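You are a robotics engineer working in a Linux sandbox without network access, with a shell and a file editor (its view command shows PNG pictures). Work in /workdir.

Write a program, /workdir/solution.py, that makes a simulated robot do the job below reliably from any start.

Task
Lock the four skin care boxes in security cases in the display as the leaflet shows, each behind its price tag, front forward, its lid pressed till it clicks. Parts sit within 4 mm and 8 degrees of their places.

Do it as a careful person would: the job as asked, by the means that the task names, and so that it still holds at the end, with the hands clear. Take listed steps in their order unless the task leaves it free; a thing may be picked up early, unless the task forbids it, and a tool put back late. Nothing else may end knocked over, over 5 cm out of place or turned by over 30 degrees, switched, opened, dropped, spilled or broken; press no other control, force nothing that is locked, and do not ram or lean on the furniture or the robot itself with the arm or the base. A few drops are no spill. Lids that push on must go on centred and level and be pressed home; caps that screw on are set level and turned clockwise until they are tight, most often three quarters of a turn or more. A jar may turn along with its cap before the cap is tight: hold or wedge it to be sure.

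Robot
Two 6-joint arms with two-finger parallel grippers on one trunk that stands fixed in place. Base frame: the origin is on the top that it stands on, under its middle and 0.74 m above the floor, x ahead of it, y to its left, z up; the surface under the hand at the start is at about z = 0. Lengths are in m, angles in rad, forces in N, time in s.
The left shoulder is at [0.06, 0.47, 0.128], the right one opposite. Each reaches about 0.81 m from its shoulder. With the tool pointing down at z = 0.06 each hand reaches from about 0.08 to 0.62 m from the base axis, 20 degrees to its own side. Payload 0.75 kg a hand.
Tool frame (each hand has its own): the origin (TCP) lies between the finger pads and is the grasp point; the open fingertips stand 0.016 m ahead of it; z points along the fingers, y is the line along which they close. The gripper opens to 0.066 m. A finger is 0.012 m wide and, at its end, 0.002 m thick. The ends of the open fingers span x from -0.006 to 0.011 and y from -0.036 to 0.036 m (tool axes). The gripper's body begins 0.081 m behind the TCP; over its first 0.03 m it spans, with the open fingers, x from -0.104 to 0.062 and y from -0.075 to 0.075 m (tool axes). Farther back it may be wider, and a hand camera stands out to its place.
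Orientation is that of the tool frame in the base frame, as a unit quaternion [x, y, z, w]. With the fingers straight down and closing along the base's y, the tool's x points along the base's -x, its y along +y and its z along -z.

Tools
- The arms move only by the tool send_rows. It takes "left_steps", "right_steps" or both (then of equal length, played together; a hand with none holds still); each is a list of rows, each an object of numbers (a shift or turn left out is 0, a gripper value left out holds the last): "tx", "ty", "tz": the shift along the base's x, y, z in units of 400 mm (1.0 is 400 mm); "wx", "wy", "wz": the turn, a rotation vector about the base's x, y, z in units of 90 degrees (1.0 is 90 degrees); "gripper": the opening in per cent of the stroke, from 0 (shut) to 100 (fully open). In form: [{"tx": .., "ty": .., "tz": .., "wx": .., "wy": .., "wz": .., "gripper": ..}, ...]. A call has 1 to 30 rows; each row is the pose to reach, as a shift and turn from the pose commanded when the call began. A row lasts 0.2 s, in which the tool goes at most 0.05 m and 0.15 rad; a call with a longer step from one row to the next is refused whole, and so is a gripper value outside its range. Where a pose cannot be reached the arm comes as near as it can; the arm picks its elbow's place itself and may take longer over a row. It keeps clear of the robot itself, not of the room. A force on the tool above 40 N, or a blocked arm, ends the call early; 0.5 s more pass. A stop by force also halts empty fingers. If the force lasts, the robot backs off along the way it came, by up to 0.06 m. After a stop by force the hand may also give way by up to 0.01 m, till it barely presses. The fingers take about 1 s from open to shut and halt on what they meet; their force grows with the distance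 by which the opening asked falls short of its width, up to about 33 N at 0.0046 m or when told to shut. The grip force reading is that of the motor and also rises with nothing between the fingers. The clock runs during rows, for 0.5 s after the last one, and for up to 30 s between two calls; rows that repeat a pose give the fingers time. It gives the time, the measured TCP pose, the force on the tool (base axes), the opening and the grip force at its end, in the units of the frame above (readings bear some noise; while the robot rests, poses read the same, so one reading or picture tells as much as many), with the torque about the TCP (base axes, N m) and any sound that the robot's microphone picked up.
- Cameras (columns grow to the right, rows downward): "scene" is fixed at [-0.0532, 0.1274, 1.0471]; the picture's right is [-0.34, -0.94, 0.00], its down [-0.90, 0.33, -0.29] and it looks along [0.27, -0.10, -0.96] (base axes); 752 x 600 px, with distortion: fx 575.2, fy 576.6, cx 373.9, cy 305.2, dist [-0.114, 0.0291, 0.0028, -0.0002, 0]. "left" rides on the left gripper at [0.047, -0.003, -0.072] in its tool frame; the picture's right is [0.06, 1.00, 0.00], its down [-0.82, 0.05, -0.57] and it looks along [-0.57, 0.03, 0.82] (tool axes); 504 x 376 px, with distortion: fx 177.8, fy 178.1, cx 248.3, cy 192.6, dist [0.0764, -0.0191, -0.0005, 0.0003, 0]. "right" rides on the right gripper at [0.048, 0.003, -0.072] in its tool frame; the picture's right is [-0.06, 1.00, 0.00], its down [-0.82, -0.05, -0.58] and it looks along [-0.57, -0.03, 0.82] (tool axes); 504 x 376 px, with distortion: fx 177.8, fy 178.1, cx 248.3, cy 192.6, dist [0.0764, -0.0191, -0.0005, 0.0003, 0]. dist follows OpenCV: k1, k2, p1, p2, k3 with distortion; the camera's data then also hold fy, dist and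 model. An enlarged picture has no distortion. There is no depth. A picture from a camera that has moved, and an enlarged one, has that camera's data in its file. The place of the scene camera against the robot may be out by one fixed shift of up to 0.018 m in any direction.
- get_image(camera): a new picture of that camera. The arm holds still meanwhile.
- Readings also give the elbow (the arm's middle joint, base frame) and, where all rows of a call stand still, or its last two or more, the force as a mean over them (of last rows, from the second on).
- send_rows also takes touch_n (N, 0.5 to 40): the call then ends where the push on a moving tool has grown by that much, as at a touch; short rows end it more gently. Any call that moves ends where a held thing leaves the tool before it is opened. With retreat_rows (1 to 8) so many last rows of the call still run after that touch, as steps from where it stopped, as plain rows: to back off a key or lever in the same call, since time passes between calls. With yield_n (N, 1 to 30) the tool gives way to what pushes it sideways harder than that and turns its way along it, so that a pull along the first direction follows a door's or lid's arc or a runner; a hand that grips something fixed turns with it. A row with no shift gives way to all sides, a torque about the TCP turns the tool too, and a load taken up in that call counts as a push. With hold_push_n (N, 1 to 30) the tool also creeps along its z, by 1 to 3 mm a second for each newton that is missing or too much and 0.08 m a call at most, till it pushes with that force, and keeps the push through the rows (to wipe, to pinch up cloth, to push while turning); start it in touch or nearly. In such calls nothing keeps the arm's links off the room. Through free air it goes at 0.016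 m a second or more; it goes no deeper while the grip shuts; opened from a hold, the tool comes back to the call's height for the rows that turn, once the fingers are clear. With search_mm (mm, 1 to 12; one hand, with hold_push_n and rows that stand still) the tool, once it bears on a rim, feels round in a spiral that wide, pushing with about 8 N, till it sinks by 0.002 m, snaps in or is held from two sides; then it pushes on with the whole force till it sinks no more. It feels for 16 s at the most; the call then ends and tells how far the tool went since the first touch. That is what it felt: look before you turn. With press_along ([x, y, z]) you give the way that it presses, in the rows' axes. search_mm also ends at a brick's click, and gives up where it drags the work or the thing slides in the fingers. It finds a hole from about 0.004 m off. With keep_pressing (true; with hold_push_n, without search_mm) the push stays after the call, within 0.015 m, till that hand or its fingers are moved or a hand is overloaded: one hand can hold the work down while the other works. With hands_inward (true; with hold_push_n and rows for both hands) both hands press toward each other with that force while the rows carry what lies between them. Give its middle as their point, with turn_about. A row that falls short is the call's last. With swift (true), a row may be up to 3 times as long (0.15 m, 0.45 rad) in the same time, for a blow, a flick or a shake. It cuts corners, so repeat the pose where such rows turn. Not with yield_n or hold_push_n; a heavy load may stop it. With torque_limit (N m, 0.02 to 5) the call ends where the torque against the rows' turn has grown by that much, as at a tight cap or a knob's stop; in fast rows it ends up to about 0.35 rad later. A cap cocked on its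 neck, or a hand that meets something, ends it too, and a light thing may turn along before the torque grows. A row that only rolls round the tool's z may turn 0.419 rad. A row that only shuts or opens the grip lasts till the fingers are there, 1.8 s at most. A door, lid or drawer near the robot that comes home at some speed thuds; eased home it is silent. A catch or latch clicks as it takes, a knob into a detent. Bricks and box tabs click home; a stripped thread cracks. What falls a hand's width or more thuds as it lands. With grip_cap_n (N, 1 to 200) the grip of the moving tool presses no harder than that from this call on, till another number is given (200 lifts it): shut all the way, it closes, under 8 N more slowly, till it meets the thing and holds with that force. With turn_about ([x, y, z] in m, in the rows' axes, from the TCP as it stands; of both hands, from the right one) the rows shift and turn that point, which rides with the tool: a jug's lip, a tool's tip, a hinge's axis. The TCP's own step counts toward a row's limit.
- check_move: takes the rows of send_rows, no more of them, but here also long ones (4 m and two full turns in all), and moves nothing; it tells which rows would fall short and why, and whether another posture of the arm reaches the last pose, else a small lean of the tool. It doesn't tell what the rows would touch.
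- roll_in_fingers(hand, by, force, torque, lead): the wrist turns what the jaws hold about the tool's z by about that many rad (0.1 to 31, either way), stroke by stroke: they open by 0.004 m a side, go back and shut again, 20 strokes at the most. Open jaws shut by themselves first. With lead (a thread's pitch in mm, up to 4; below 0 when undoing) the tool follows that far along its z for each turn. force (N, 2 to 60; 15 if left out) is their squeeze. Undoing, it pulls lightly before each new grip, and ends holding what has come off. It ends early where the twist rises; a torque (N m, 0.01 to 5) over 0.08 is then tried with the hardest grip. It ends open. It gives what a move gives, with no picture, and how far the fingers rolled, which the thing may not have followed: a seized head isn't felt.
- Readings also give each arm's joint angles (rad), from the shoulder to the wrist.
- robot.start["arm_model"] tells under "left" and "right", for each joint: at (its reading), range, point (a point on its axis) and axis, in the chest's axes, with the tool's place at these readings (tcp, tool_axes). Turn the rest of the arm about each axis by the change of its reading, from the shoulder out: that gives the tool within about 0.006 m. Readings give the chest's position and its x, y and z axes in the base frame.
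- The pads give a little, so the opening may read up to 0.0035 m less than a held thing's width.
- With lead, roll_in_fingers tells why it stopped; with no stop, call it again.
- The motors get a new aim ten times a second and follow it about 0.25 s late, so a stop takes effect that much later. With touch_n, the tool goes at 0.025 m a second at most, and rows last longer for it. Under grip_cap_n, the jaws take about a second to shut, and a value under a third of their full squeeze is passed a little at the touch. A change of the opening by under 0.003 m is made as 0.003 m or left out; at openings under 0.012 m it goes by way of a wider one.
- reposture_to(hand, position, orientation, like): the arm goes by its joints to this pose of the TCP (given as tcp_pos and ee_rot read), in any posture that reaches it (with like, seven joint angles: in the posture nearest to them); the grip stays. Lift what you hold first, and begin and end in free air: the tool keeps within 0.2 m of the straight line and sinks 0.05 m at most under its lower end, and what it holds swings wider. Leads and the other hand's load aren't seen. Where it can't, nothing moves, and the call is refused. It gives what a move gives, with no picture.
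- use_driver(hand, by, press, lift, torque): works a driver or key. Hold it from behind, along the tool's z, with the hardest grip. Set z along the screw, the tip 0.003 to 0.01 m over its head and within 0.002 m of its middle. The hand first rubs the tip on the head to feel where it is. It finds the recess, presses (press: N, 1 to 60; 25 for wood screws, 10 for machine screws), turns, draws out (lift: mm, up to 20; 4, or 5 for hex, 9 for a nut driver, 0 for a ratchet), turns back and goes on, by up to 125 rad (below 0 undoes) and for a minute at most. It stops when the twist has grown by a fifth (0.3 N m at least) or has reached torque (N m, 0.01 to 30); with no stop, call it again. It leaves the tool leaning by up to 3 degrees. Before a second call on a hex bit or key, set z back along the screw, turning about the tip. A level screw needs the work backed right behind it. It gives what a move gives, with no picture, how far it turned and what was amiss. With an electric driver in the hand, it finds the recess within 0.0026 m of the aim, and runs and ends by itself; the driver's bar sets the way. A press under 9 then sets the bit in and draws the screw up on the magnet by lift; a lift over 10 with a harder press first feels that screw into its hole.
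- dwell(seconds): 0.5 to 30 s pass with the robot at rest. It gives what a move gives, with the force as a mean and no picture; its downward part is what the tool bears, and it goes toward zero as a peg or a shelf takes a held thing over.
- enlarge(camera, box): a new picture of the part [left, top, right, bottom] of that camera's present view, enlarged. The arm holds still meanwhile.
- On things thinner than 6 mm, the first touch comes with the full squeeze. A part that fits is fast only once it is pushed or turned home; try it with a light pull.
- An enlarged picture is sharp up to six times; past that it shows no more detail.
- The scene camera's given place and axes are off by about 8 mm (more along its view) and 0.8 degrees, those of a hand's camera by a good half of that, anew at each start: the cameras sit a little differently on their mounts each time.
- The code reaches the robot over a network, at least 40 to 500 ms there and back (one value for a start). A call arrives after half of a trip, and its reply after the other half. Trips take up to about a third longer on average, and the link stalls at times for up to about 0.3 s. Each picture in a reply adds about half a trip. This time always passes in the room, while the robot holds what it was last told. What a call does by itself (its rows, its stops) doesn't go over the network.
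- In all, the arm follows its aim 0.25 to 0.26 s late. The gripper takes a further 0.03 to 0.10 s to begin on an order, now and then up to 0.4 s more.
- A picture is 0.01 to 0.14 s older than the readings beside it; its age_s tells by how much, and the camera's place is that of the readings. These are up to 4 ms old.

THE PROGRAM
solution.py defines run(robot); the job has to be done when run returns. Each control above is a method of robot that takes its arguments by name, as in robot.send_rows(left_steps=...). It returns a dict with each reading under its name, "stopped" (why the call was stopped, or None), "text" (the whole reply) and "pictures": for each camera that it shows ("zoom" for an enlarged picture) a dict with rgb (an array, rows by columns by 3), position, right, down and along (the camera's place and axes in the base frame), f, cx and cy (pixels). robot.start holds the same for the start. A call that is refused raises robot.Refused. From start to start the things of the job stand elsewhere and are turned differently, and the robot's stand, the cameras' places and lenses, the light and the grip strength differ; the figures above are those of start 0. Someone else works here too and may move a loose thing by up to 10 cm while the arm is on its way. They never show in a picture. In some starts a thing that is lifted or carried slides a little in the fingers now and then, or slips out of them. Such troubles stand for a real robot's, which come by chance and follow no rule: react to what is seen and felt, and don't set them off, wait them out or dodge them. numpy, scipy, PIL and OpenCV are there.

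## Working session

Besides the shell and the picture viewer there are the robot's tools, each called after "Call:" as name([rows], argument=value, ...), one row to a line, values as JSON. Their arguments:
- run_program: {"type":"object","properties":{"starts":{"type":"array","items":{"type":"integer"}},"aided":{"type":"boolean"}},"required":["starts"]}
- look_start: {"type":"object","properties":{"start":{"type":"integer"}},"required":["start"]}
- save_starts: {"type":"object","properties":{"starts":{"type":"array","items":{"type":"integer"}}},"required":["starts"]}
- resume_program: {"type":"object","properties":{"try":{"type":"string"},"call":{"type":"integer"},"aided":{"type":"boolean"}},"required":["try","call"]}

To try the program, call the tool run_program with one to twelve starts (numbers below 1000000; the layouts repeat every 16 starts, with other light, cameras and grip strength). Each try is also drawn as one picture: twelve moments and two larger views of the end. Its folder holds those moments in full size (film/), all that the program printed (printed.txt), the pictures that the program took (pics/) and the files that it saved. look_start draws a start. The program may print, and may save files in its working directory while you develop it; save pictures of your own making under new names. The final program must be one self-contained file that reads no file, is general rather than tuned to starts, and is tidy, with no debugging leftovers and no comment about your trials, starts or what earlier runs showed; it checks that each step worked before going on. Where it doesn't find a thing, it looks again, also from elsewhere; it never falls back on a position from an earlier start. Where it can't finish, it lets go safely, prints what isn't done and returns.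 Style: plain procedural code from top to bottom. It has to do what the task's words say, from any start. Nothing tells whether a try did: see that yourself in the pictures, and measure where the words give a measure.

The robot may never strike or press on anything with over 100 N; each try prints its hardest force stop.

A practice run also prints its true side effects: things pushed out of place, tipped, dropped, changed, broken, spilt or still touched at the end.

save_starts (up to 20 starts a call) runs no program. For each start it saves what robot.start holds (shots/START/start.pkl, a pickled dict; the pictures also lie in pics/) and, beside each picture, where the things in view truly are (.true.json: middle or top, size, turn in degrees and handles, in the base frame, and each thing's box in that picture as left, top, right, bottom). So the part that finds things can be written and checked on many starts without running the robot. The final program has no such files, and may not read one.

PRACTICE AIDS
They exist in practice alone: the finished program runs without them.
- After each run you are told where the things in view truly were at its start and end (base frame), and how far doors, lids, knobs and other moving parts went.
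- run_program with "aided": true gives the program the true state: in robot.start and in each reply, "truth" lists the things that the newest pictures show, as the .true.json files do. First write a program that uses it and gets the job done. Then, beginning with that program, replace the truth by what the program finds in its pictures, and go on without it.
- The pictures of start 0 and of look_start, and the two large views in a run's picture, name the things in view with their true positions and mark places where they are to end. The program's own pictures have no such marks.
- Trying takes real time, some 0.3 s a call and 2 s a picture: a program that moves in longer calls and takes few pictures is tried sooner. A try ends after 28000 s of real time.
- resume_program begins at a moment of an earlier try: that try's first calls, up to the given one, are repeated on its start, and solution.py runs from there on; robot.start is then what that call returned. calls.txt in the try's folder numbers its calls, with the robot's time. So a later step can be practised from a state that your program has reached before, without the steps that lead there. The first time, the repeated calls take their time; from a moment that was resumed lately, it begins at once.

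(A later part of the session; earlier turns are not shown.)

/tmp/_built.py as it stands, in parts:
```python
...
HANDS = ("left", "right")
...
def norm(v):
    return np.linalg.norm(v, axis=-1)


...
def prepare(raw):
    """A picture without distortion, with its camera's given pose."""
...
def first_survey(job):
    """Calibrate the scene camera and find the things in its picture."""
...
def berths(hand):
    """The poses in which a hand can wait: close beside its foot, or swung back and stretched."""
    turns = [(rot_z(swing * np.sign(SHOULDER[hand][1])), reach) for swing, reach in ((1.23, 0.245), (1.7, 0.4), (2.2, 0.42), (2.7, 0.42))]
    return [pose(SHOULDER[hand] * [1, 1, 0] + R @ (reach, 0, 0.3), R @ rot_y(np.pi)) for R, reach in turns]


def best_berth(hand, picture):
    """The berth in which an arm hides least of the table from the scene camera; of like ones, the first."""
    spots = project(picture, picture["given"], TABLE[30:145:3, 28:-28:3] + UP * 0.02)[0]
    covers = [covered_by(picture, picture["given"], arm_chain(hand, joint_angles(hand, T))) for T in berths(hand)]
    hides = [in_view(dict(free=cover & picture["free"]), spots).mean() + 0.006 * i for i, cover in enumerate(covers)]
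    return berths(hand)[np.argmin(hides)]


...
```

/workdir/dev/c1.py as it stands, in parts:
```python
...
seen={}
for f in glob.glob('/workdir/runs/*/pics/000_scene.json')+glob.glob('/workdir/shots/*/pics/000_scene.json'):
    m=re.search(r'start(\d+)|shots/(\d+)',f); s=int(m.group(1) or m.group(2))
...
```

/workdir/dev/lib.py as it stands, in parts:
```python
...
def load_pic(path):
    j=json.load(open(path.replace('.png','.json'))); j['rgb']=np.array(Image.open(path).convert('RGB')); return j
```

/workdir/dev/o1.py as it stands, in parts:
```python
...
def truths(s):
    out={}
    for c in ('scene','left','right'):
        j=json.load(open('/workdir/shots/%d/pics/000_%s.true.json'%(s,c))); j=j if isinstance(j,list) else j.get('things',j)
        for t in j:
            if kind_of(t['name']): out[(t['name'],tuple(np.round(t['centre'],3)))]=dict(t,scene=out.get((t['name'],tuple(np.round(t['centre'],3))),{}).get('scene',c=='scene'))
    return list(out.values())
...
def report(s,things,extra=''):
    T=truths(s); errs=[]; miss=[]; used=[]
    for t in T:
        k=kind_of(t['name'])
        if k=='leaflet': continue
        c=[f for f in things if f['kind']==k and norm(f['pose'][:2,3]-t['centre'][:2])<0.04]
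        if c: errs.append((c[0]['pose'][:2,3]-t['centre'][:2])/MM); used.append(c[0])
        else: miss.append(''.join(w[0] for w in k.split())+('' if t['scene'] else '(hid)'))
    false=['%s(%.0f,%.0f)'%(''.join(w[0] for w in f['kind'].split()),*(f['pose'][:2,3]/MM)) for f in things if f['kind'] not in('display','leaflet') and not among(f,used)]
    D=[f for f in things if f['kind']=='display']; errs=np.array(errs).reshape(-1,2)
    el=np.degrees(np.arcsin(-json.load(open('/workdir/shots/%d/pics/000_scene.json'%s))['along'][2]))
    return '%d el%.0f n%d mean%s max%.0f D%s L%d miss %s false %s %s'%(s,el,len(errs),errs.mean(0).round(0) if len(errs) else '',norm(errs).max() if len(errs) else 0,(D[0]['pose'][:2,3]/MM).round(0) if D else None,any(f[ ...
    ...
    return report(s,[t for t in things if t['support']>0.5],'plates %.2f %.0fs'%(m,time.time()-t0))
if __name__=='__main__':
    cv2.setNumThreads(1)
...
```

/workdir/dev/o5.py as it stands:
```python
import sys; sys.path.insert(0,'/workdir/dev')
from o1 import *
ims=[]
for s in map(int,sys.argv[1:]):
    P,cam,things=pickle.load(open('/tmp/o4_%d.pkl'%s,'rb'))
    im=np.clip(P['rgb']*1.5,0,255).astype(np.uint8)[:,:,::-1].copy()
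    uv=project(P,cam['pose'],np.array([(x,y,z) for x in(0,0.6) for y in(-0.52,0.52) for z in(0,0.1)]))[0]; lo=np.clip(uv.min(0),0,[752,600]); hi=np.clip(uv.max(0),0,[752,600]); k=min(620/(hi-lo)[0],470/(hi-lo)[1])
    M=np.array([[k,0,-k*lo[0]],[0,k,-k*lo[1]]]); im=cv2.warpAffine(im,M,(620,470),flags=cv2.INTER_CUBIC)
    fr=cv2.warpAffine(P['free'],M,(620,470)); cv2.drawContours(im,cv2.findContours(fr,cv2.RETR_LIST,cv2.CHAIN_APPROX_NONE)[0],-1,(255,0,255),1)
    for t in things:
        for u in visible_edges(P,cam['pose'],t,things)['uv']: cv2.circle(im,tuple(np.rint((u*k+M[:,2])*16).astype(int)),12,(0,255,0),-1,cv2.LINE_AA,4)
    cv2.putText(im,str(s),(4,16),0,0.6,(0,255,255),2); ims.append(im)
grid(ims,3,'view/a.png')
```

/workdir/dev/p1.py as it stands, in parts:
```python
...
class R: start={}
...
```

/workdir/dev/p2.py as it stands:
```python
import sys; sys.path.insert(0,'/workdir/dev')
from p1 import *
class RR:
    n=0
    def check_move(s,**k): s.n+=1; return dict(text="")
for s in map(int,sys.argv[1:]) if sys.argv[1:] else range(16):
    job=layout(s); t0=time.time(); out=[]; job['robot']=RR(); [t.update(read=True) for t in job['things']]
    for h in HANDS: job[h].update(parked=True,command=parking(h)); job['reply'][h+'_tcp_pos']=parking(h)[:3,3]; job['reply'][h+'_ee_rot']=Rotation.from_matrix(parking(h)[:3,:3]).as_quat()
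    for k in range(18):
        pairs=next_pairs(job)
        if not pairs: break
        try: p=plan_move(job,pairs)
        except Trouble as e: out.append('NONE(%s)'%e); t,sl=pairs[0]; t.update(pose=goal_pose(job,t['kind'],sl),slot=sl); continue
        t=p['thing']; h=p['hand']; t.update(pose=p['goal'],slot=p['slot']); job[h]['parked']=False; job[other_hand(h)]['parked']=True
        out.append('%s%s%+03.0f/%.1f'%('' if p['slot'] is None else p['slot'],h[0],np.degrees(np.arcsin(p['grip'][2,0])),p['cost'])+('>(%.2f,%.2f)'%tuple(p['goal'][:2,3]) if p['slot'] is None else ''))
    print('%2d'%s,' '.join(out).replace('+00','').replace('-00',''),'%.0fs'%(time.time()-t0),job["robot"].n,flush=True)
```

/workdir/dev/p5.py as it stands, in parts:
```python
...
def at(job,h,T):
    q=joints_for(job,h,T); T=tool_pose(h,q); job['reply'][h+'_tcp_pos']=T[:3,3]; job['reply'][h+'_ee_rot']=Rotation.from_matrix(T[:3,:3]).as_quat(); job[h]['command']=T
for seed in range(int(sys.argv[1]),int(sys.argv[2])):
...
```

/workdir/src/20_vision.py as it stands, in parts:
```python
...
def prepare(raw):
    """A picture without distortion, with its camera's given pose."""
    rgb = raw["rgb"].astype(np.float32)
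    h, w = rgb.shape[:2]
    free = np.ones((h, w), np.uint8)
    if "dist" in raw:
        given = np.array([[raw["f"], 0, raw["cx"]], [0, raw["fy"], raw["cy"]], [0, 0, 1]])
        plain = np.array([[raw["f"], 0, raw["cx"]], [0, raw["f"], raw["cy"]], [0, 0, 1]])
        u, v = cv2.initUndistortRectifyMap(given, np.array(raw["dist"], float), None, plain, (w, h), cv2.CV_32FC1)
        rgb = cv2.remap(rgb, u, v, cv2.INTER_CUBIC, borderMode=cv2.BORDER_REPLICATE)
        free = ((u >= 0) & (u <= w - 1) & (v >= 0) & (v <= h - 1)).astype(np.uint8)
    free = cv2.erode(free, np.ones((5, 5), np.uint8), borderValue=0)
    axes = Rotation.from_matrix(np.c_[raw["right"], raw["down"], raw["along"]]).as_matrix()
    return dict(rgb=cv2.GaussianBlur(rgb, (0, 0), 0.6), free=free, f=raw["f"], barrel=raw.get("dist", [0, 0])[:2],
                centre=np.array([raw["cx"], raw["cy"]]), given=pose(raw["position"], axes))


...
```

Call:
run_program(starts=[223,299,356,279,218,282,209,202,235,211,264,359], aided=true)

```text
start 223: the program ran to its end; ended at 86 s after 40 calls; force stops 0; side effects: none; picture: runs/033_start223/film.png
truly, at the start (base frame, m): tall security case middle [0.467, 0.302, 0.043], turned -45.0 degrees; serum box middle [0.219, -0.17, 0.049], turned -69.0 degrees; wide security case middle [0.461, 0.217, 0.025], turned -100.0 degrees; night cream box middle [0.408, -0.298, 0.031], turned -90.0 degrees; wide security case middle [0.386, -0.065, 0.025], turned -93.0 degrees; day cream box middle [0.384, 0.15, 0.031], turned -111.0 degrees; tall security case middle [0.333, -0.2, 0.043], turned -112.0 degrees; sun fluid box middle [0.451, 0.467, 0.049], turned -52.0 degrees; tall lock lid middle [0.172, 0.27, 0.017], turned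 -89.0 degrees; wide lock lid middle [0.233, 0.428, 0.017], turned -160.0 degrees; wide lock lid middle [0.175, -0.319, 0.017], turned -57.0 degrees; tall lock lid middle [0.219, -0.415, 0.017], turned -101.0 degrees; security case leaflet middle [0.553, -0.063, 0.133], turned -88.0 degrees
truly, at the end (base frame, m): tall security case middle [0.467, 0.302, 0.043], turned -45.0 degrees; serum box middle [0.219, -0.17, 0.049], turned -69.0 degrees; wide security case middle [0.461, 0.217, 0.025], turned -100.0 degrees; night cream box middle [0.408, -0.298, 0.031], turned -90.0 degrees; wide security case middle [0.386, -0.065, 0.025], turned -93.0 degrees; day cream box middle [0.384, 0.15, 0.031], turned -111.0 degrees; tall security case middle [0.333, -0.2, 0.043], turned -112.0 degrees; sun fluid box middle [0.451, 0.467, 0.049], turned -52.0 degrees; tall lock lid middle [0.172, 0.27, 0.017], turned -89.0 degrees; wide lock lid middle [0.233, 0.428, 0.017], turned -160.0 degrees; wide lock lid middle [0.175, -0.319, 0.017], turned -57.0 degrees; tall lock lid middle [0.219, -0.415, 0.017], turned -101.0 degrees
All four boxes are locked in their cases.
0 troubles []

start 299: the program ran to its end; ended at 69 s after 38 calls; force stops 0; side effects: none; picture: runs/033_start299/film.png
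truly, at the start (base frame, m): tall security case middle [0.318, 0.291, 0.043], turned -87.0 degrees; serum box middle [0.094, -0.238, 0.049], turned -74.0 degrees; wide security case middle [0.32, 0.211, 0.025], turned 22.0 degrees; night cream box middle [0.272, -0.31, 0.031], turned -90.0 degrees; wide security case middle [0.307, -0.114, 0.025], turned -99.0 degrees; day cream box middle [0.321, 0.074, 0.031], turned 39.0 degrees; tall security case middle [0.329, -0.199, 0.043], turned -68.0 degrees; sun fluid box middle [0.324, 0.414, 0.049], turned -87.0 degrees; tall lock lid middle [0.064, 0.16, 0.017], turned 98.0 degrees; wide lock lid middle [0.24, 0.402, 0.017], turned -105.0 degrees; wide lock lid middle [0.191, -0.278, 0.017], turned -53.0 degrees; tall lock lid middle [0.301, -0.417, 0.017], turned -144.0 degrees; security case leaflet middle [0.52, -0.06, 0.133], turned -91.0 degrees
truly, at the end (base frame, m): tall security case middle [0.318, 0.291, 0.043], turned -87.0 degrees; serum box middle [0.094, -0.238, 0.049], turned -74.0 degrees; wide security case middle [0.32, 0.211, 0.025], turned 22.0 degrees; night cream box middle [0.272, -0.31, 0.031], turned -90.0 degrees; wide security case middle [0.307, -0.114, 0.025], turned -99.0 degrees; day cream box middle [0.321, 0.074, 0.031], turned 39.0 degrees; tall security case middle [0.329, -0.199, 0.043], turned -68.0 degrees; sun fluid box middle [0.324, 0.414, 0.049], turned -87.0 degrees; tall lock lid middle [0.064, 0.16, 0.017], turned 98.0 degrees; wide lock lid middle [0.24, 0.402, 0.017], turned -105.0 degrees; wide lock lid middle [0.191, -0.278, 0.017], turned -53.0 degrees; tall lock lid middle [0.301, -0.417, 0.017], turned -144.0 degrees; shelf ticket middle [0.21, -1.022,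 0.03], turned -90.0 degrees; shelf divider middle [0.285, -0.85, 0.037], turned -90.0 degrees; shelf divider middle [0.285, -0.892, 0.037], turned -90.0 degrees; shelf divider middle [0.285, -0.934, 0.037], turned -90.0 degrees
All four boxes are locked in their cases.
0 troubles []

start 356: the program ran to its end; ended at 71 s after 39 calls; force stops 0; side effects: none; picture: runs/033_start356/film.png
truly, at the start (base frame, m): tall security case middle [0.468, 0.249, 0.043], turned -58.0 degrees; serum box middle [0.181, -0.131, 0.049], turned -88.0 degrees; wide security case middle [0.373, 0.218, 0.025], turned -86.0 degrees; night cream box middle [0.336, -0.33, 0.031], turned -67.0 degrees; wide security case middle [0.378, -0.079, 0.025], turned 6.0 degrees; day cream box middle [0.369, 0.09, 0.031], turned -98.0 degrees; tall security case middle [0.328, -0.228, 0.043], turned -97.0 degrees; sun fluid box middle [0.314, 0.474, 0.049], turned -92.0 degrees; tall lock lid middle [0.228, 0.274, 0.017], turned -48.0 degrees; wide lock lid middle [0.14, 0.287, 0.017], turned -67.0 degrees; wide lock lid middle [0.138, -0.249, 0.017], turned -55.0 degrees; tall lock lid middle [0.248, -0.335, 0.017], turned 44.0 degrees; security case leaflet middle [0.606, -0.025, 0.133], turned -72.0 degrees
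truly, at the end (base frame, m): tall security case middle [0.468, 0.249, 0.043], turned -58.0 degrees; serum box middle [0.181, -0.131, 0.049], turned -88.0 degrees; wide security case middle [0.373, 0.218, 0.025], turned -86.0 degrees; night cream box middle [0.336, -0.33, 0.031], turned -67.0 degrees; wide security case middle [0.378, -0.079, 0.025], turned 6.0 degrees; day cream box middle [0.369, 0.09, 0.031], turned -98.0 degrees; tall security case middle [0.328, -0.228, 0.043], turned -97.0 degrees; sun fluid box middle [0.314, 0.474, 0.049], turned -92.0 degrees; tall lock lid middle [0.228, 0.274, 0.017], turned -48.0 degrees; wide lock lid middle [0.14, 0.287, 0.017], turned -67.0 degrees; wide lock lid middle [0.138, -0.249, 0.017], turned -55.0 degrees; tall lock lid middle [0.248, -0.335, 0.017], turned 44.0 degrees; shelf divider middle [0.335, -0.85, 0.037], turned -90.0 degrees; shelf divider middle [0.335, -0.892, 0.037], turned -90.0 degrees; hair mask jar middle [0.12, 1.14, 0.025], turned -90.0 degrees; shelf divider middle [0.335, -0.934, 0.037], turned -90.0 degrees
All four boxes are locked in their cases.
0 troubles []

start 279: the program ran to its end; ended at 73 s after 36 calls; force stops 0; side effects: none; picture: runs/033_start279/film.png
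truly, at the start (base frame, m): tall security case middle [0.359, 0.42, 0.043], turned -54.0 degrees; serum box middle [0.171, -0.152, 0.049], turned 128.0 degrees; wide security case middle [0.346, 0.31, 0.025], turned -94.0 degrees; night cream box middle [0.327, -0.279, 0.031], turned -97.0 degrees; wide security case middle [0.361, -0.072, 0.025], turned -119.0 degrees; day cream box middle [0.385, 0.14, 0.031], turned -92.0 degrees; tall security case middle [0.377, -0.178, 0.043], turned -94.0 degrees; sun fluid box middle [0.329, 0.489, 0.049], turned -89.0 degrees; tall lock lid middle [0.125, 0.249, 0.017], turned -94.0 degrees; wide lock lid middle [0.267, 0.389, 0.017], turned -87.0 degrees; wide lock lid middle [0.165, -0.28, 0.017], turned -86.0 degrees; tall lock lid middle [0.419, -0.346, 0.017], turned -81.0 degrees; security case leaflet middle [0.589, 0.034, 0.133], turned -109.0 degrees
truly, at the end (base frame, m): tall security case middle [0.359, 0.42, 0.043], turned -54.0 degrees; serum box middle [0.171, -0.152, 0.049], turned 128.0 degrees; wide security case middle [0.346, 0.31, 0.025], turned -94.0 degrees; night cream box middle [0.327, -0.279, 0.031], turned -97.0 degrees; wide security case middle [0.361, -0.072, 0.025], turned -119.0 degrees; day cream box middle [0.385, 0.14, 0.031], turned -92.0 degrees; tall security case middle [0.377, -0.178, 0.043], turned -94.0 degrees; sun fluid box middle [0.329, 0.489, 0.049], turned -89.0 degrees; tall lock lid middle [0.125, 0.249, 0.017], turned -94.0 degrees; wide lock lid middle [0.267, 0.389, 0.017], turned -87.0 degrees; wide lock lid middle [0.165, -0.28, 0.017], turned -86.0 degrees; tall lock lid middle [0.419, -0.346, 0.017], turned -81.0 degrees; shelf ticket middle [0.26, -0.972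, 0.03], turned -90.0 degrees; shelf ticket middle [0.31, -0.972, 0.03], turned -90.0 degrees; shelf divider middle [0.335, -0.884, 0.037], turned -90.0 degrees; shelf divider middle [0.335, -0.842, 0.037], turned -90.0 degrees
All four boxes are locked in their cases.
0 troubles []

start 218: the program ran to its end; ended at 68 s after 37 calls; force stops 0; side effects: none; picture: runs/033_start218/film.png
truly, at the start (base frame, m): tall security case middle [0.301, 0.38, 0.043], turned -60.0 degrees; serum box middle [0.094, -0.137, 0.049], turned -152.0 degrees; wide security case middle [0.33, 0.212, 0.025], turned -1.0 degrees; night cream box middle [0.351, -0.337, 0.031], turned 85.0 degrees; wide security case middle [0.319, -0.086, 0.025], turned -61.0 degrees; day cream box middle [0.311, 0.094, 0.031], turned 128.0 degrees; tall security case middle [0.272, -0.235, 0.043], turned -100.0 degrees; sun fluid box middle [0.369, 0.318, 0.049], turned -123.0 degrees; tall lock lid middle [0.225, 0.25, 0.017], turned -89.0 degrees; wide lock lid middle [0.222, 0.382, 0.017], turned -76.0 degrees; wide lock lid middle [0.12, -0.276, 0.017], turned -112.0 degrees; tall lock lid middle [0.252, -0.305, 0.017], turned -4.0 degrees; security case leaflet middle [0.504, 0.017, 0.133], turned -94.0 degrees
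truly, at the end (base frame, m): tall security case middle [0.301, 0.38, 0.043], turned -60.0 degrees; serum box middle [0.094, -0.137, 0.049], turned -152.0 degrees; wide security case middle [0.33, 0.212, 0.025], turned -1.0 degrees; night cream box middle [0.351, -0.337, 0.031], turned 85.0 degrees; wide security case middle [0.319, -0.086, 0.025], turned -61.0 degrees; day cream box middle [0.311, 0.094, 0.031], turned 128.0 degrees; tall security case middle [0.272, -0.235, 0.043], turned -100.0 degrees; sun fluid box middle [0.369, 0.318, 0.049], turned -123.0 degrees; tall lock lid middle [0.225, 0.25, 0.017], turned -89.0 degrees; wide lock lid middle [0.222, 0.382, 0.017], turned -76.0 degrees; wide lock lid middle [0.12, -0.276, 0.017], turned -112.0 degrees; tall lock lid middle [0.252, -0.305, 0.017], turned -4.0 degrees; shelf divider middle [0.285, -0.85, 0.037], turned -90.0 degrees; shelf divider middle [0.285, -0.892, 0.037], turned -90.0 degrees; shelf divider middle [0.285, -0.934, 0.037], turned -90.0 degrees; shelf ticket middle [0.21, -1.022, 0.03], turned -90.0 degrees
All four boxes are locked in their cases.
0 troubles []

start 282: the program ran to its end; ended at 73 s after 38 calls; force stops 0; side effects: none; picture: runs/033_start282/film.png
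truly, at the start (base frame, m): tall security case middle [0.301, 0.38, 0.043], turned -60.0 degrees; serum box middle [0.094, -0.137, 0.049], turned -152.0 degrees; wide security case middle [0.33, 0.213, 0.025], turned -1.0 degrees; night cream box middle [0.351, -0.337, 0.031], turned 85.0 degrees; wide security case middle [0.319, -0.086, 0.025], turned -61.0 degrees; day cream box middle [0.311, 0.094, 0.031], turned 128.0 degrees; tall security case middle [0.272, -0.234, 0.043], turned -100.0 degrees; sun fluid box middle [0.369, 0.318, 0.049], turned -123.0 degrees; tall lock lid middle [0.225, 0.25, 0.017], turned -89.0 degrees; wide lock lid middle [0.222, 0.383, 0.017], turned -76.0 degrees; wide lock lid middle [0.12, -0.276, 0.017], turned -112.0 degrees; tall lock lid middle [0.252, -0.305, 0.017], turned -4.0 degrees; security case leaflet middle [0.504, 0.017, 0.133], turned -94.0 degrees
truly, at the end (base frame, m): tall security case middle [0.301, 0.38, 0.043], turned -60.0 degrees; serum box middle [0.094, -0.137, 0.049], turned -152.0 degrees; wide security case middle [0.33, 0.213, 0.025], turned -1.0 degrees; night cream box middle [0.351, -0.337, 0.031], turned 85.0 degrees; wide security case middle [0.319, -0.086, 0.025], turned -61.0 degrees; day cream box middle [0.311, 0.094, 0.031], turned 128.0 degrees; tall security case middle [0.272, -0.234, 0.043], turned -100.0 degrees; sun fluid box middle [0.369, 0.318, 0.049], turned -123.0 degrees; tall lock lid middle [0.225, 0.25, 0.017], turned -89.0 degrees; wide lock lid middle [0.222, 0.383, 0.017], turned -76.0 degrees; wide lock lid middle [0.12, -0.276, 0.017], turned -112.0 degrees; tall lock lid middle [0.252, -0.305, 0.017], turned -4.0 degrees
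All four boxes are locked in their cases.
0 troubles []

start 209: the program ran to its end; ended at 67 s after 37 calls; force stops 0; side effects: none; picture: runs/033_start209/film.png
truly, at the start (base frame, m): tall security case middle [0.339, 0.383, 0.043], turned 133.0 degrees; serum box middle [0.115, -0.245, 0.049], turned -80.0 degrees; wide security case middle [0.407, 0.199, 0.025], turned -114.0 degrees; night cream box middle [0.299, -0.35, 0.031], turned -92.0 degrees; wide security case middle [0.328, -0.074, 0.025], turned -75.0 degrees; day cream box middle [0.33, 0.059, 0.031], turned -172.0 degrees; tall security case middle [0.223, -0.211, 0.043], turned -120.0 degrees; sun fluid box middle [0.395, 0.309, 0.049], turned -42.0 degrees; tall lock lid middle [0.302, 0.136, 0.017], turned -81.0 degrees; wide lock lid middle [0.117, 0.225, 0.017], turned -99.0 degrees; wide lock lid middle [0.077, -0.326, 0.017], turned -71.0 degrees; tall lock lid middle [0.279, -0.44, 0.017], turned 43.0 degrees; security case leaflet middle [0.537, -0.127, 0.133], turned -71.0 degrees; shelf divider middle [0.285, -0.85, 0.037], turned -90.0 degrees
truly, at the end (base frame, m): tall security case middle [0.339, 0.383, 0.043], turned 133.0 degrees; serum box middle [0.115, -0.245, 0.049], turned -80.0 degrees; wide security case middle [0.407, 0.199, 0.025], turned -114.0 degrees; night cream box middle [0.299, -0.35, 0.031], turned -92.0 degrees; wide security case middle [0.328, -0.074, 0.025], turned -75.0 degrees; day cream box middle [0.33, 0.059, 0.031], turned -172.0 degrees; tall security case middle [0.223, -0.211, 0.043], turned -120.0 degrees; sun fluid box middle [0.395, 0.309, 0.049], turned -42.0 degrees; tall lock lid middle [0.302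, 0.136, 0.017], turned -81.0 degrees; wide lock lid middle [0.117, 0.225, 0.017], turned -99.0 degrees; wide lock lid middle [0.077, -0.326, 0.017], turned -71.0 degrees; tall lock lid middle [0.279, -0.44, 0.017], turned 43.0 degrees; shelf divider middle [0.285, -0.85, 0.037], turned -90.0 degrees; shelf divider middle [0.285, -0.892, 0.037], turned -90.0 degrees; shelf divider middle [0.285, -0.934, 0.037], turned -90.0 degrees; shelf ticket middle [0.21, -1.022, 0.03], turned -90.0 degrees
All four boxes are locked in their cases.
0 troubles []

start 202: the program ran to its end; ended at 70 s after 38 calls; force stops 0; side effects: none; picture: runs/033_start202/film.png
truly, at the start (base frame, m): tall security case middle [0.301, 0.38, 0.043], turned -60.0 degrees; serum box middle [0.094, -0.137, 0.049], turned -152.0 degrees; wide security case middle [0.33, 0.213, 0.025], turned -1.0 degrees; night cream box middle [0.351, -0.337, 0.031], turned 85.0 degrees; wide security case middle [0.319, -0.086, 0.025], turned -61.0 degrees; day cream box middle [0.311, 0.094, 0.031], turned 128.0 degrees; tall security case middle [0.272, -0.234, 0.043], turned -100.0 degrees; sun fluid box middle [0.369, 0.318, 0.049], turned -123.0 degrees; tall lock lid middle [0.225, 0.25, 0.017], turned -89.0 degrees; wide lock lid middle [0.222, 0.383, 0.017], turned -76.0 degrees; wide lock lid middle [0.12, -0.276, 0.017], turned -112.0 degrees; tall lock lid middle [0.252, -0.305, 0.017], turned -4.0 degrees; security case leaflet middle [0.504, 0.017, 0.133], turned -94.0 degrees
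truly, at the end (base frame, m): tall security case middle [0.301, 0.38, 0.043], turned -60.0 degrees; serum box middle [0.094, -0.137, 0.049], turned -152.0 degrees; wide security case middle [0.33, 0.213, 0.025], turned -1.0 degrees; night cream box middle [0.351, -0.337, 0.031], turned 85.0 degrees; wide security case middle [0.319, -0.086, 0.025], turned -61.0 degrees; day cream box middle [0.311, 0.094, 0.031], turned 128.0 degrees; tall security case middle [0.272, -0.234, 0.043], turned -100.0 degrees; sun fluid box middle [0.369, 0.318, 0.049], turned -123.0 degrees; tall lock lid middle [0.225, 0.25, 0.017], turned -89.0 degrees; wide lock lid middle [0.222, 0.383, 0.017], turned -76.0 degrees; wide lock lid middle [0.12, -0.276, 0.017], turned -112.0 degrees; tall lock lid middle [0.252, -0.305, 0.017], turned -4.0 degrees
All four boxes are locked in their cases.
0 troubles []

start 235: the program ran to its end; ended at 71 s after 36 calls; force stops 0; side effects: none; picture: runs/033_start235/film.png
truly, at the start (base frame, m): tall security case middle [0.317, 0.291, 0.043], turned -87.0 degrees; serum box middle [0.094, -0.238, 0.049], turned -74.0 degrees; wide security case middle [0.32, 0.211, 0.025], turned 22.0 degrees; night cream box middle [0.272, -0.31, 0.031], turned -90.0 degrees; wide security case middle [0.307, -0.113, 0.025], turned -99.0 degrees; day cream box middle [0.321, 0.074, 0.031], turned 39.0 degrees; tall security case middle [0.329, -0.199, 0.043], turned -68.0 degrees; sun fluid box middle [0.324, 0.414, 0.049], turned -87.0 degrees; tall lock lid middle [0.064, 0.16, 0.017], turned 98.0 degrees; wide lock lid middle [0.24, 0.402, 0.017], turned -105.0 degrees; wide lock lid middle [0.191, -0.278, 0.017],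 turned -53.0 degrees; tall lock lid middle [0.302, -0.417, 0.017], turned -144.0 degrees; security case leaflet middle [0.52, -0.06, 0.133], turned -91.0 degrees
truly, at the end (base frame, m): tall security case middle [0.317, 0.291, 0.043], turned -87.0 degrees; serum box middle [0.094, -0.238, 0.049], turned -74.0 degrees; wide security case middle [0.32, 0.211, 0.025], turned 22.0 degrees; night cream box middle [0.272, -0.31, 0.031], turned -90.0 degrees; wide security case middle [0.307, -0.113, 0.025], turned -99.0 degrees; day cream box middle [0.321, 0.074, 0.031], turned 39.0 degrees; tall security case middle [0.329, -0.199, 0.043], turned -68.0 degrees; sun fluid box middle [0.324, 0.414, 0.049], turned -87.0 degrees; tall lock lid middle [0.064, 0.16, 0.017], turned 98.0 degrees; wide lock lid middle [0.24, 0.402, 0.017], turned -105.0 degrees; wide lock lid middle [0.191, -0.278, 0.017], turned -53.0 degrees; tall lock lid middle [0.302, -0.417, 0.017], turned -144.0 degrees
All four boxes are locked in their cases.
0 troubles []

start 211: the program ran to its end; ended at 76 s after 37 calls; force stops 0; side effects: none; picture: runs/033_start211/film.png
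truly, at the start (base frame, m): tall security case middle [0.382, 0.409, 0.043], turned -82.0 degrees; serum box middle [0.158, -0.129, 0.049], turned -108.0 degrees; wide security case middle [0.369, 0.293, 0.025], turned 111.0 degrees; night cream box middle [0.45, -0.223, 0.031], turned -44.0 degrees; wide security case middle [0.365, -0.004, 0.025], turned -28.0 degrees; day cream box middle [0.402, 0.184, 0.031], turned -128.0 degrees; tall security case middle [0.232, -0.199, 0.043], turned -113.0 degrees; sun fluid box middle [0.395, 0.477, 0.049], turned -102.0 degrees; tall lock lid middle [0.168, 0.185, 0.017], turned -76.0 degrees; wide lock lid middle [0.22, 0.42, 0.017], turned -75.0 degrees; wide lock lid middle [0.14, -0.279, 0.017], turned -102.0 degrees; tall lock lid middle [0.283, -0.363, 0.017], turned -80.0 degrees; security case leaflet middle [0.584, 0.141, 0.133], turned -88.0 degrees
truly, at the end (base frame, m): tall security case middle [0.382, 0.409, 0.043], turned -82.0 degrees; serum box middle [0.158, -0.129, 0.049], turned -108.0 degrees; wide security case middle [0.369, 0.293, 0.025], turned 111.0 degrees; night cream box middle [0.45, -0.223, 0.031], turned -44.0 degrees; wide security case middle [0.365, -0.004, 0.025], turned -28.0 degrees; day cream box middle [0.402, 0.184, 0.031], turned -128.0 degrees; tall security case middle [0.232, -0.199, 0.043], turned -113.0 degrees; sun fluid box middle [0.395, 0.477, 0.049], turned -102.0 degrees; tall lock lid middle [0.168, 0.185, 0.017], turned -76.0 degrees; wide lock lid middle [0.22, 0.42, 0.017], turned -75.0 degrees; wide lock lid middle [0.14, -0.279, 0.017], turned -102.0 degrees; tall lock lid middle [0.283, -0.363, 0.017], turned -80.0 degrees; shelf divider middle [0.335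, -0.8, 0.037], turned -90.0 degrees; shelf divider middle [0.335, -0.842, 0.037], turned -90.0 degrees; shelf divider middle [0.335, -0.884, 0.037], turned -90.0 degrees; shelf ticket middle [0.26, -0.972, 0.03], turned -90.0 degrees
All four boxes are locked in their cases.
0 troubles []

start 264: the program ran to its end; ended at 79 s after 37 calls; force stops 0; side effects: none; picture: runs/033_start264/film.png
truly, at the start (base frame, m): tall security case middle [0.334, 0.414, 0.043], turned -83.0 degrees; serum box middle [0.292, -0.213, 0.049], turned -82.0 degrees; wide security case middle [0.345, 0.315, 0.025], turned -106.0 degrees; night cream box middle [0.415, -0.283, 0.031], turned -86.0 degrees; wide security case middle [0.379, -0.039, 0.025], turned 44.0 degrees; day cream box middle [0.348, 0.09, 0.031], turned -91.0 degrees; tall security case middle [0.417, -0.196, 0.043], turned 154.0 degrees; sun fluid box middle [0.397, 0.464, 0.049], turned 128.0 degrees; tall lock lid middle [0.266, 0.315, 0.017], turned -91.0 degrees; wide lock lid middle [0.144, 0.294, 0.017], turned 66.0 degrees; wide lock lid middle [0.123, -0.157, 0.017], turned -84.0 degrees; tall lock lid middle [0.327, -0.279, 0.017], turned -100.0 degrees; security case leaflet middle [0.594, 0.172, 0.133], turned -71.0 degrees
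truly, at the end (base frame, m): tall security case middle [0.334, 0.414, 0.043], turned -83.0 degrees; serum box middle [0.292, -0.213, 0.049], turned -82.0 degrees; wide security case middle [0.345, 0.315, 0.025], turned -106.0 degrees; night cream box middle [0.415, -0.283, 0.031], turned -86.0 degrees; wide security case middle [0.379, -0.039, 0.025], turned 44.0 degrees; day cream box middle [0.348, 0.09, 0.031], turned -91.0 degrees; tall security case middle [0.417, -0.196, 0.043], turned 154.0 degrees; sun fluid box middle [0.397, 0.464, 0.049], turned 128.0 degrees; tall lock lid middle [0.266, 0.315, 0.017], turned -91.0 degrees; wide lock lid middle [0.144, 0.294, 0.017], turned 66.0 degrees; wide lock lid middle [0.123, -0.157, 0.017], turned -84.0 degrees; tall lock lid middle [0.327, -0.279, 0.017], turned -100.0 degrees
All four boxes are locked in their cases.
0 troubles []

start 359: the program ran to its end; ended at 72 s after 37 calls; force stops 0; side effects: none; picture: runs/033_start359/film.png
truly, at the start (base frame, m): tall security case middle [0.359, 0.42, 0.043], turned -54.0 degrees; serum box middle [0.171, -0.152, 0.049], turned 128.0 degrees; wide security case middle [0.346, 0.31, 0.025], turned -94.0 degrees; night cream box middle [0.327, -0.279, 0.031], turned -97.0 degrees; wide security case middle [0.361, -0.072, 0.025], turned -119.0 degrees; day cream box middle [0.384, 0.14, 0.031], turned -91.0 degrees; tall security case middle [0.377, -0.178, 0.043], turned -94.0 degrees; sun fluid box middle [0.329, 0.489, 0.049], turned -89.0 degrees; tall lock lid middle [0.125, 0.249, 0.017], turned -94.0 degrees; wide lock lid middle [0.267, 0.389, 0.017], turned -87.0 degrees; wide lock lid middle [0.165, -0.28, 0.017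], turned -86.0 degrees; tall lock lid middle [0.42, -0.346, 0.017], turned -81.0 degrees; security case leaflet middle [0.589, 0.034, 0.133], turned -109.0 degrees
truly, at the end (base frame, m): tall security case middle [0.359, 0.42, 0.043], turned -54.0 degrees; serum box middle [0.171, -0.152, 0.049], turned 128.0 degrees; wide security case middle [0.346, 0.31, 0.025], turned -94.0 degrees; night cream box middle [0.327, -0.279, 0.031], turned -97.0 degrees; wide security case middle [0.361, -0.072, 0.025], turned -119.0 degrees; day cream box middle [0.384, 0.14, 0.031], turned -91.0 degrees; tall security case middle [0.377, -0.178, 0.043], turned -94.0 degrees; sun fluid box middle [0.329, 0.489, 0.049], turned -89.0 degrees; tall lock lid middle [0.125, 0.249, 0.017], turned -94.0 degrees; wide lock lid middle [0.267, 0.389, 0.017], turned -87.0 degrees; wide lock lid middle [0.165, -0.28, 0.017], turned -86.0 degrees; tall lock lid middle [0.42, -0.346, 0.017], turned -81.0 degrees; shelf divider middle [0.335, -0.8, 0.037], turned -90.0 degrees; shelf divider middle [0.335, -0.842, 0.037], turned -90.0 degrees; shelf divider middle [0.335, -0.884, 0.037], turned -90.0 degrees; shelf ticket middle [0.26, -0.972, 0.03], turned -90.0 degrees
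All four boxes are locked in their cases.
0 troubles []
```

```bash
cd /workdir; sed -i 's/parking(\([ho]\))/berths(\1)[0]/g' dev/p2.py dev/p4.py dev/p5.py; cat > dev/o7.py <<'E'
import sys; sys.path.insert(0,'/workdir/dev')
from o1 import *
class Rob:
    def __init__(s,r):
        s.r=r; s.f=sorted(glob.glob(r+'/pics/*_scene.png'))[1]; s.raw=load_pic(s.f); n=int(s.f.split('/')[-1][:3]); s.z=[]
        while glob.glob(r+'/pics/%03d_zoom.png'%(n+1+len(s.z))): s.z.append(load_pic(r+'/pics/%03d_zoom.png'%(n+1+len(s.z))))
        s.P=prepare(s.raw); s.fake=0; s.n=0
    def get_image(s,camera): return dict(pictures=dict(scene=s.raw))
    def enlarge(s,camera,box):
        P=s.P; c=(np.array(box[:2])+box[2:])/2; k=752/(box[2]-box[0]); s.n+=1
        K=np.array([[P['f'],0,P['centre'][0]],[0,s.raw['fy'],P['centre'][1]],[0,0,1]])
        c=cv2.undistortPoints(c.reshape(1,1,2).astype(float),K,np.array(s.raw['dist'],float)).ravel()*P['f']+P['centre']
        for z in s.z:
            if norm(P['centre']+(np.array([376,300])-[z['cx'],z['cy']])/z['f']*P['f']-c)<120/k: return dict(pictures=dict(zoom=z))
        s.fake+=1; M=np.array([[k,0,376-k*c[0]],[0,k,300-k*c[1]]]); cc=M@np.r_[P['centre'],1]
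        return dict(pictures=dict(zoom=dict({a:s.raw[a] for a in('position','right','down','along')},f=P['f']*k,cx=cc[0],cy=cc[1],rgb=cv2.warpAffine(P['rgb'],M,(752,600),flags=cv2.INTER_CUBIC))))
def one(r):
    s=int(r.split('start')[-1]); t0=time.time(); R=Rob(r)
    job=dict(robot=R,things=[],reply={})
    for h in HANDS: T=best_berth(h,R.P) if int(r.split('/')[-1][:3])>24 else berths(h)[0]; job['reply'][h+'_tcp_pos']=T[:3,3]; job['reply'][h+'_ee_rot']=Rotation.from_matrix(T[:3,:3]).as_quat()
    first_survey(job)
    pickle.dump((R.P,job['scene'],job['things']),open('/tmp/o4_%d.pkl'%s,'wb'))
    return report(s,job['things'],'zooms %d/%d %.0fs'%(R.fake,R.n,time.time()-t0))
import o1
_t=o1.truths
def truths(s): return _t(s if glob.glob('/workdir/shots/%d'%s) else s%16)
o1.truths=truths
if __name__=='__main__':
    cv2.setNumThreads(1)
    with mp.Pool(2) as p:
        for r in p.imap(one,sorted(sum((glob.glob('/workdir/runs/'+a) for a in sys.argv[1:]),[]))): print(r,flush=True)
E
sed -i "s#el=np.degrees(np.arcsin(-json.load(open('/workdir/shots/%d/pics/000_scene.json'%s))\['along'\]\[2\]))#el=np.degrees(np.arcsin(-json.load(open((glob.glob('/workdir/shots/%d/pics/000_scene.json'%s)+glob.glob('/workdir/runs/*_start%d/pics/000_scene.json'%s))[0]))['along'][2]))#" dev/o1.py
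OMP_NUM_THREADS=1 python dev/o7.py '033_*'; python dev/o5.py 223 279 218 282 235 202
```

```text
202 el36 n12 mean[ 0. -0.] max2 D[216.  10.] L1 miss [] false [] zooms 0/8 3s
209 el35 n11 mean[1. 1.] max3 D[216.  10.] L1 miss ['s'] false [] zooms 0/6 3s
211 el40 n11 mean[0. 1.] max2 D[265.  61.] L1 miss ['tl'] false [] zooms 0/6 3s
218 el34 n9 mean[1. 1.] max3 D[216.  11.] L1 miss ['tc', 'wc', 'tl'] false [] zooms 0/7 2s
223 el19 n10 mean[1. 1.] max3 D[266.  61.] L1 miss ['tc', 'wc'] false [] zooms 3/9 4s
235 el37 n9 mean[ 1. -1.] max2 D[216.  10.] L1 miss ['nc', 'dc', 'tl'] false [] zooms 0/6 2s
264 el41 n11 mean[ 2. -1.] max3 D[266.  59.] L1 miss ['tc'] false [] zooms 0/7 3s
279 el34 n11 mean[-0. -1.] max3 DNone L1 miss ['wc'] false [] zooms 0/6 3s
282 el34 n10 mean[ 0. -1.] max2 D[216.   9.] L1 miss ['tc', 'tl'] false [] zooms 0/8 3s
299 el24 n9 mean[ 1. -1.] max3 D[216.  10.] L1 miss ['tl', 'wl', 'tl'] false [] zooms 0/8 3s
356 el29 n7 mean[0. 0.] max2 D[265.  10.] L1 miss ['tc', 's', 'wc', 'nc', 'tc'] false [] zooms 0/8 3s
359 el45 n11 mean[0. 0.] max1 D[265.  60.] L1 miss ['tc'] false [] zooms 0/6 3s
```

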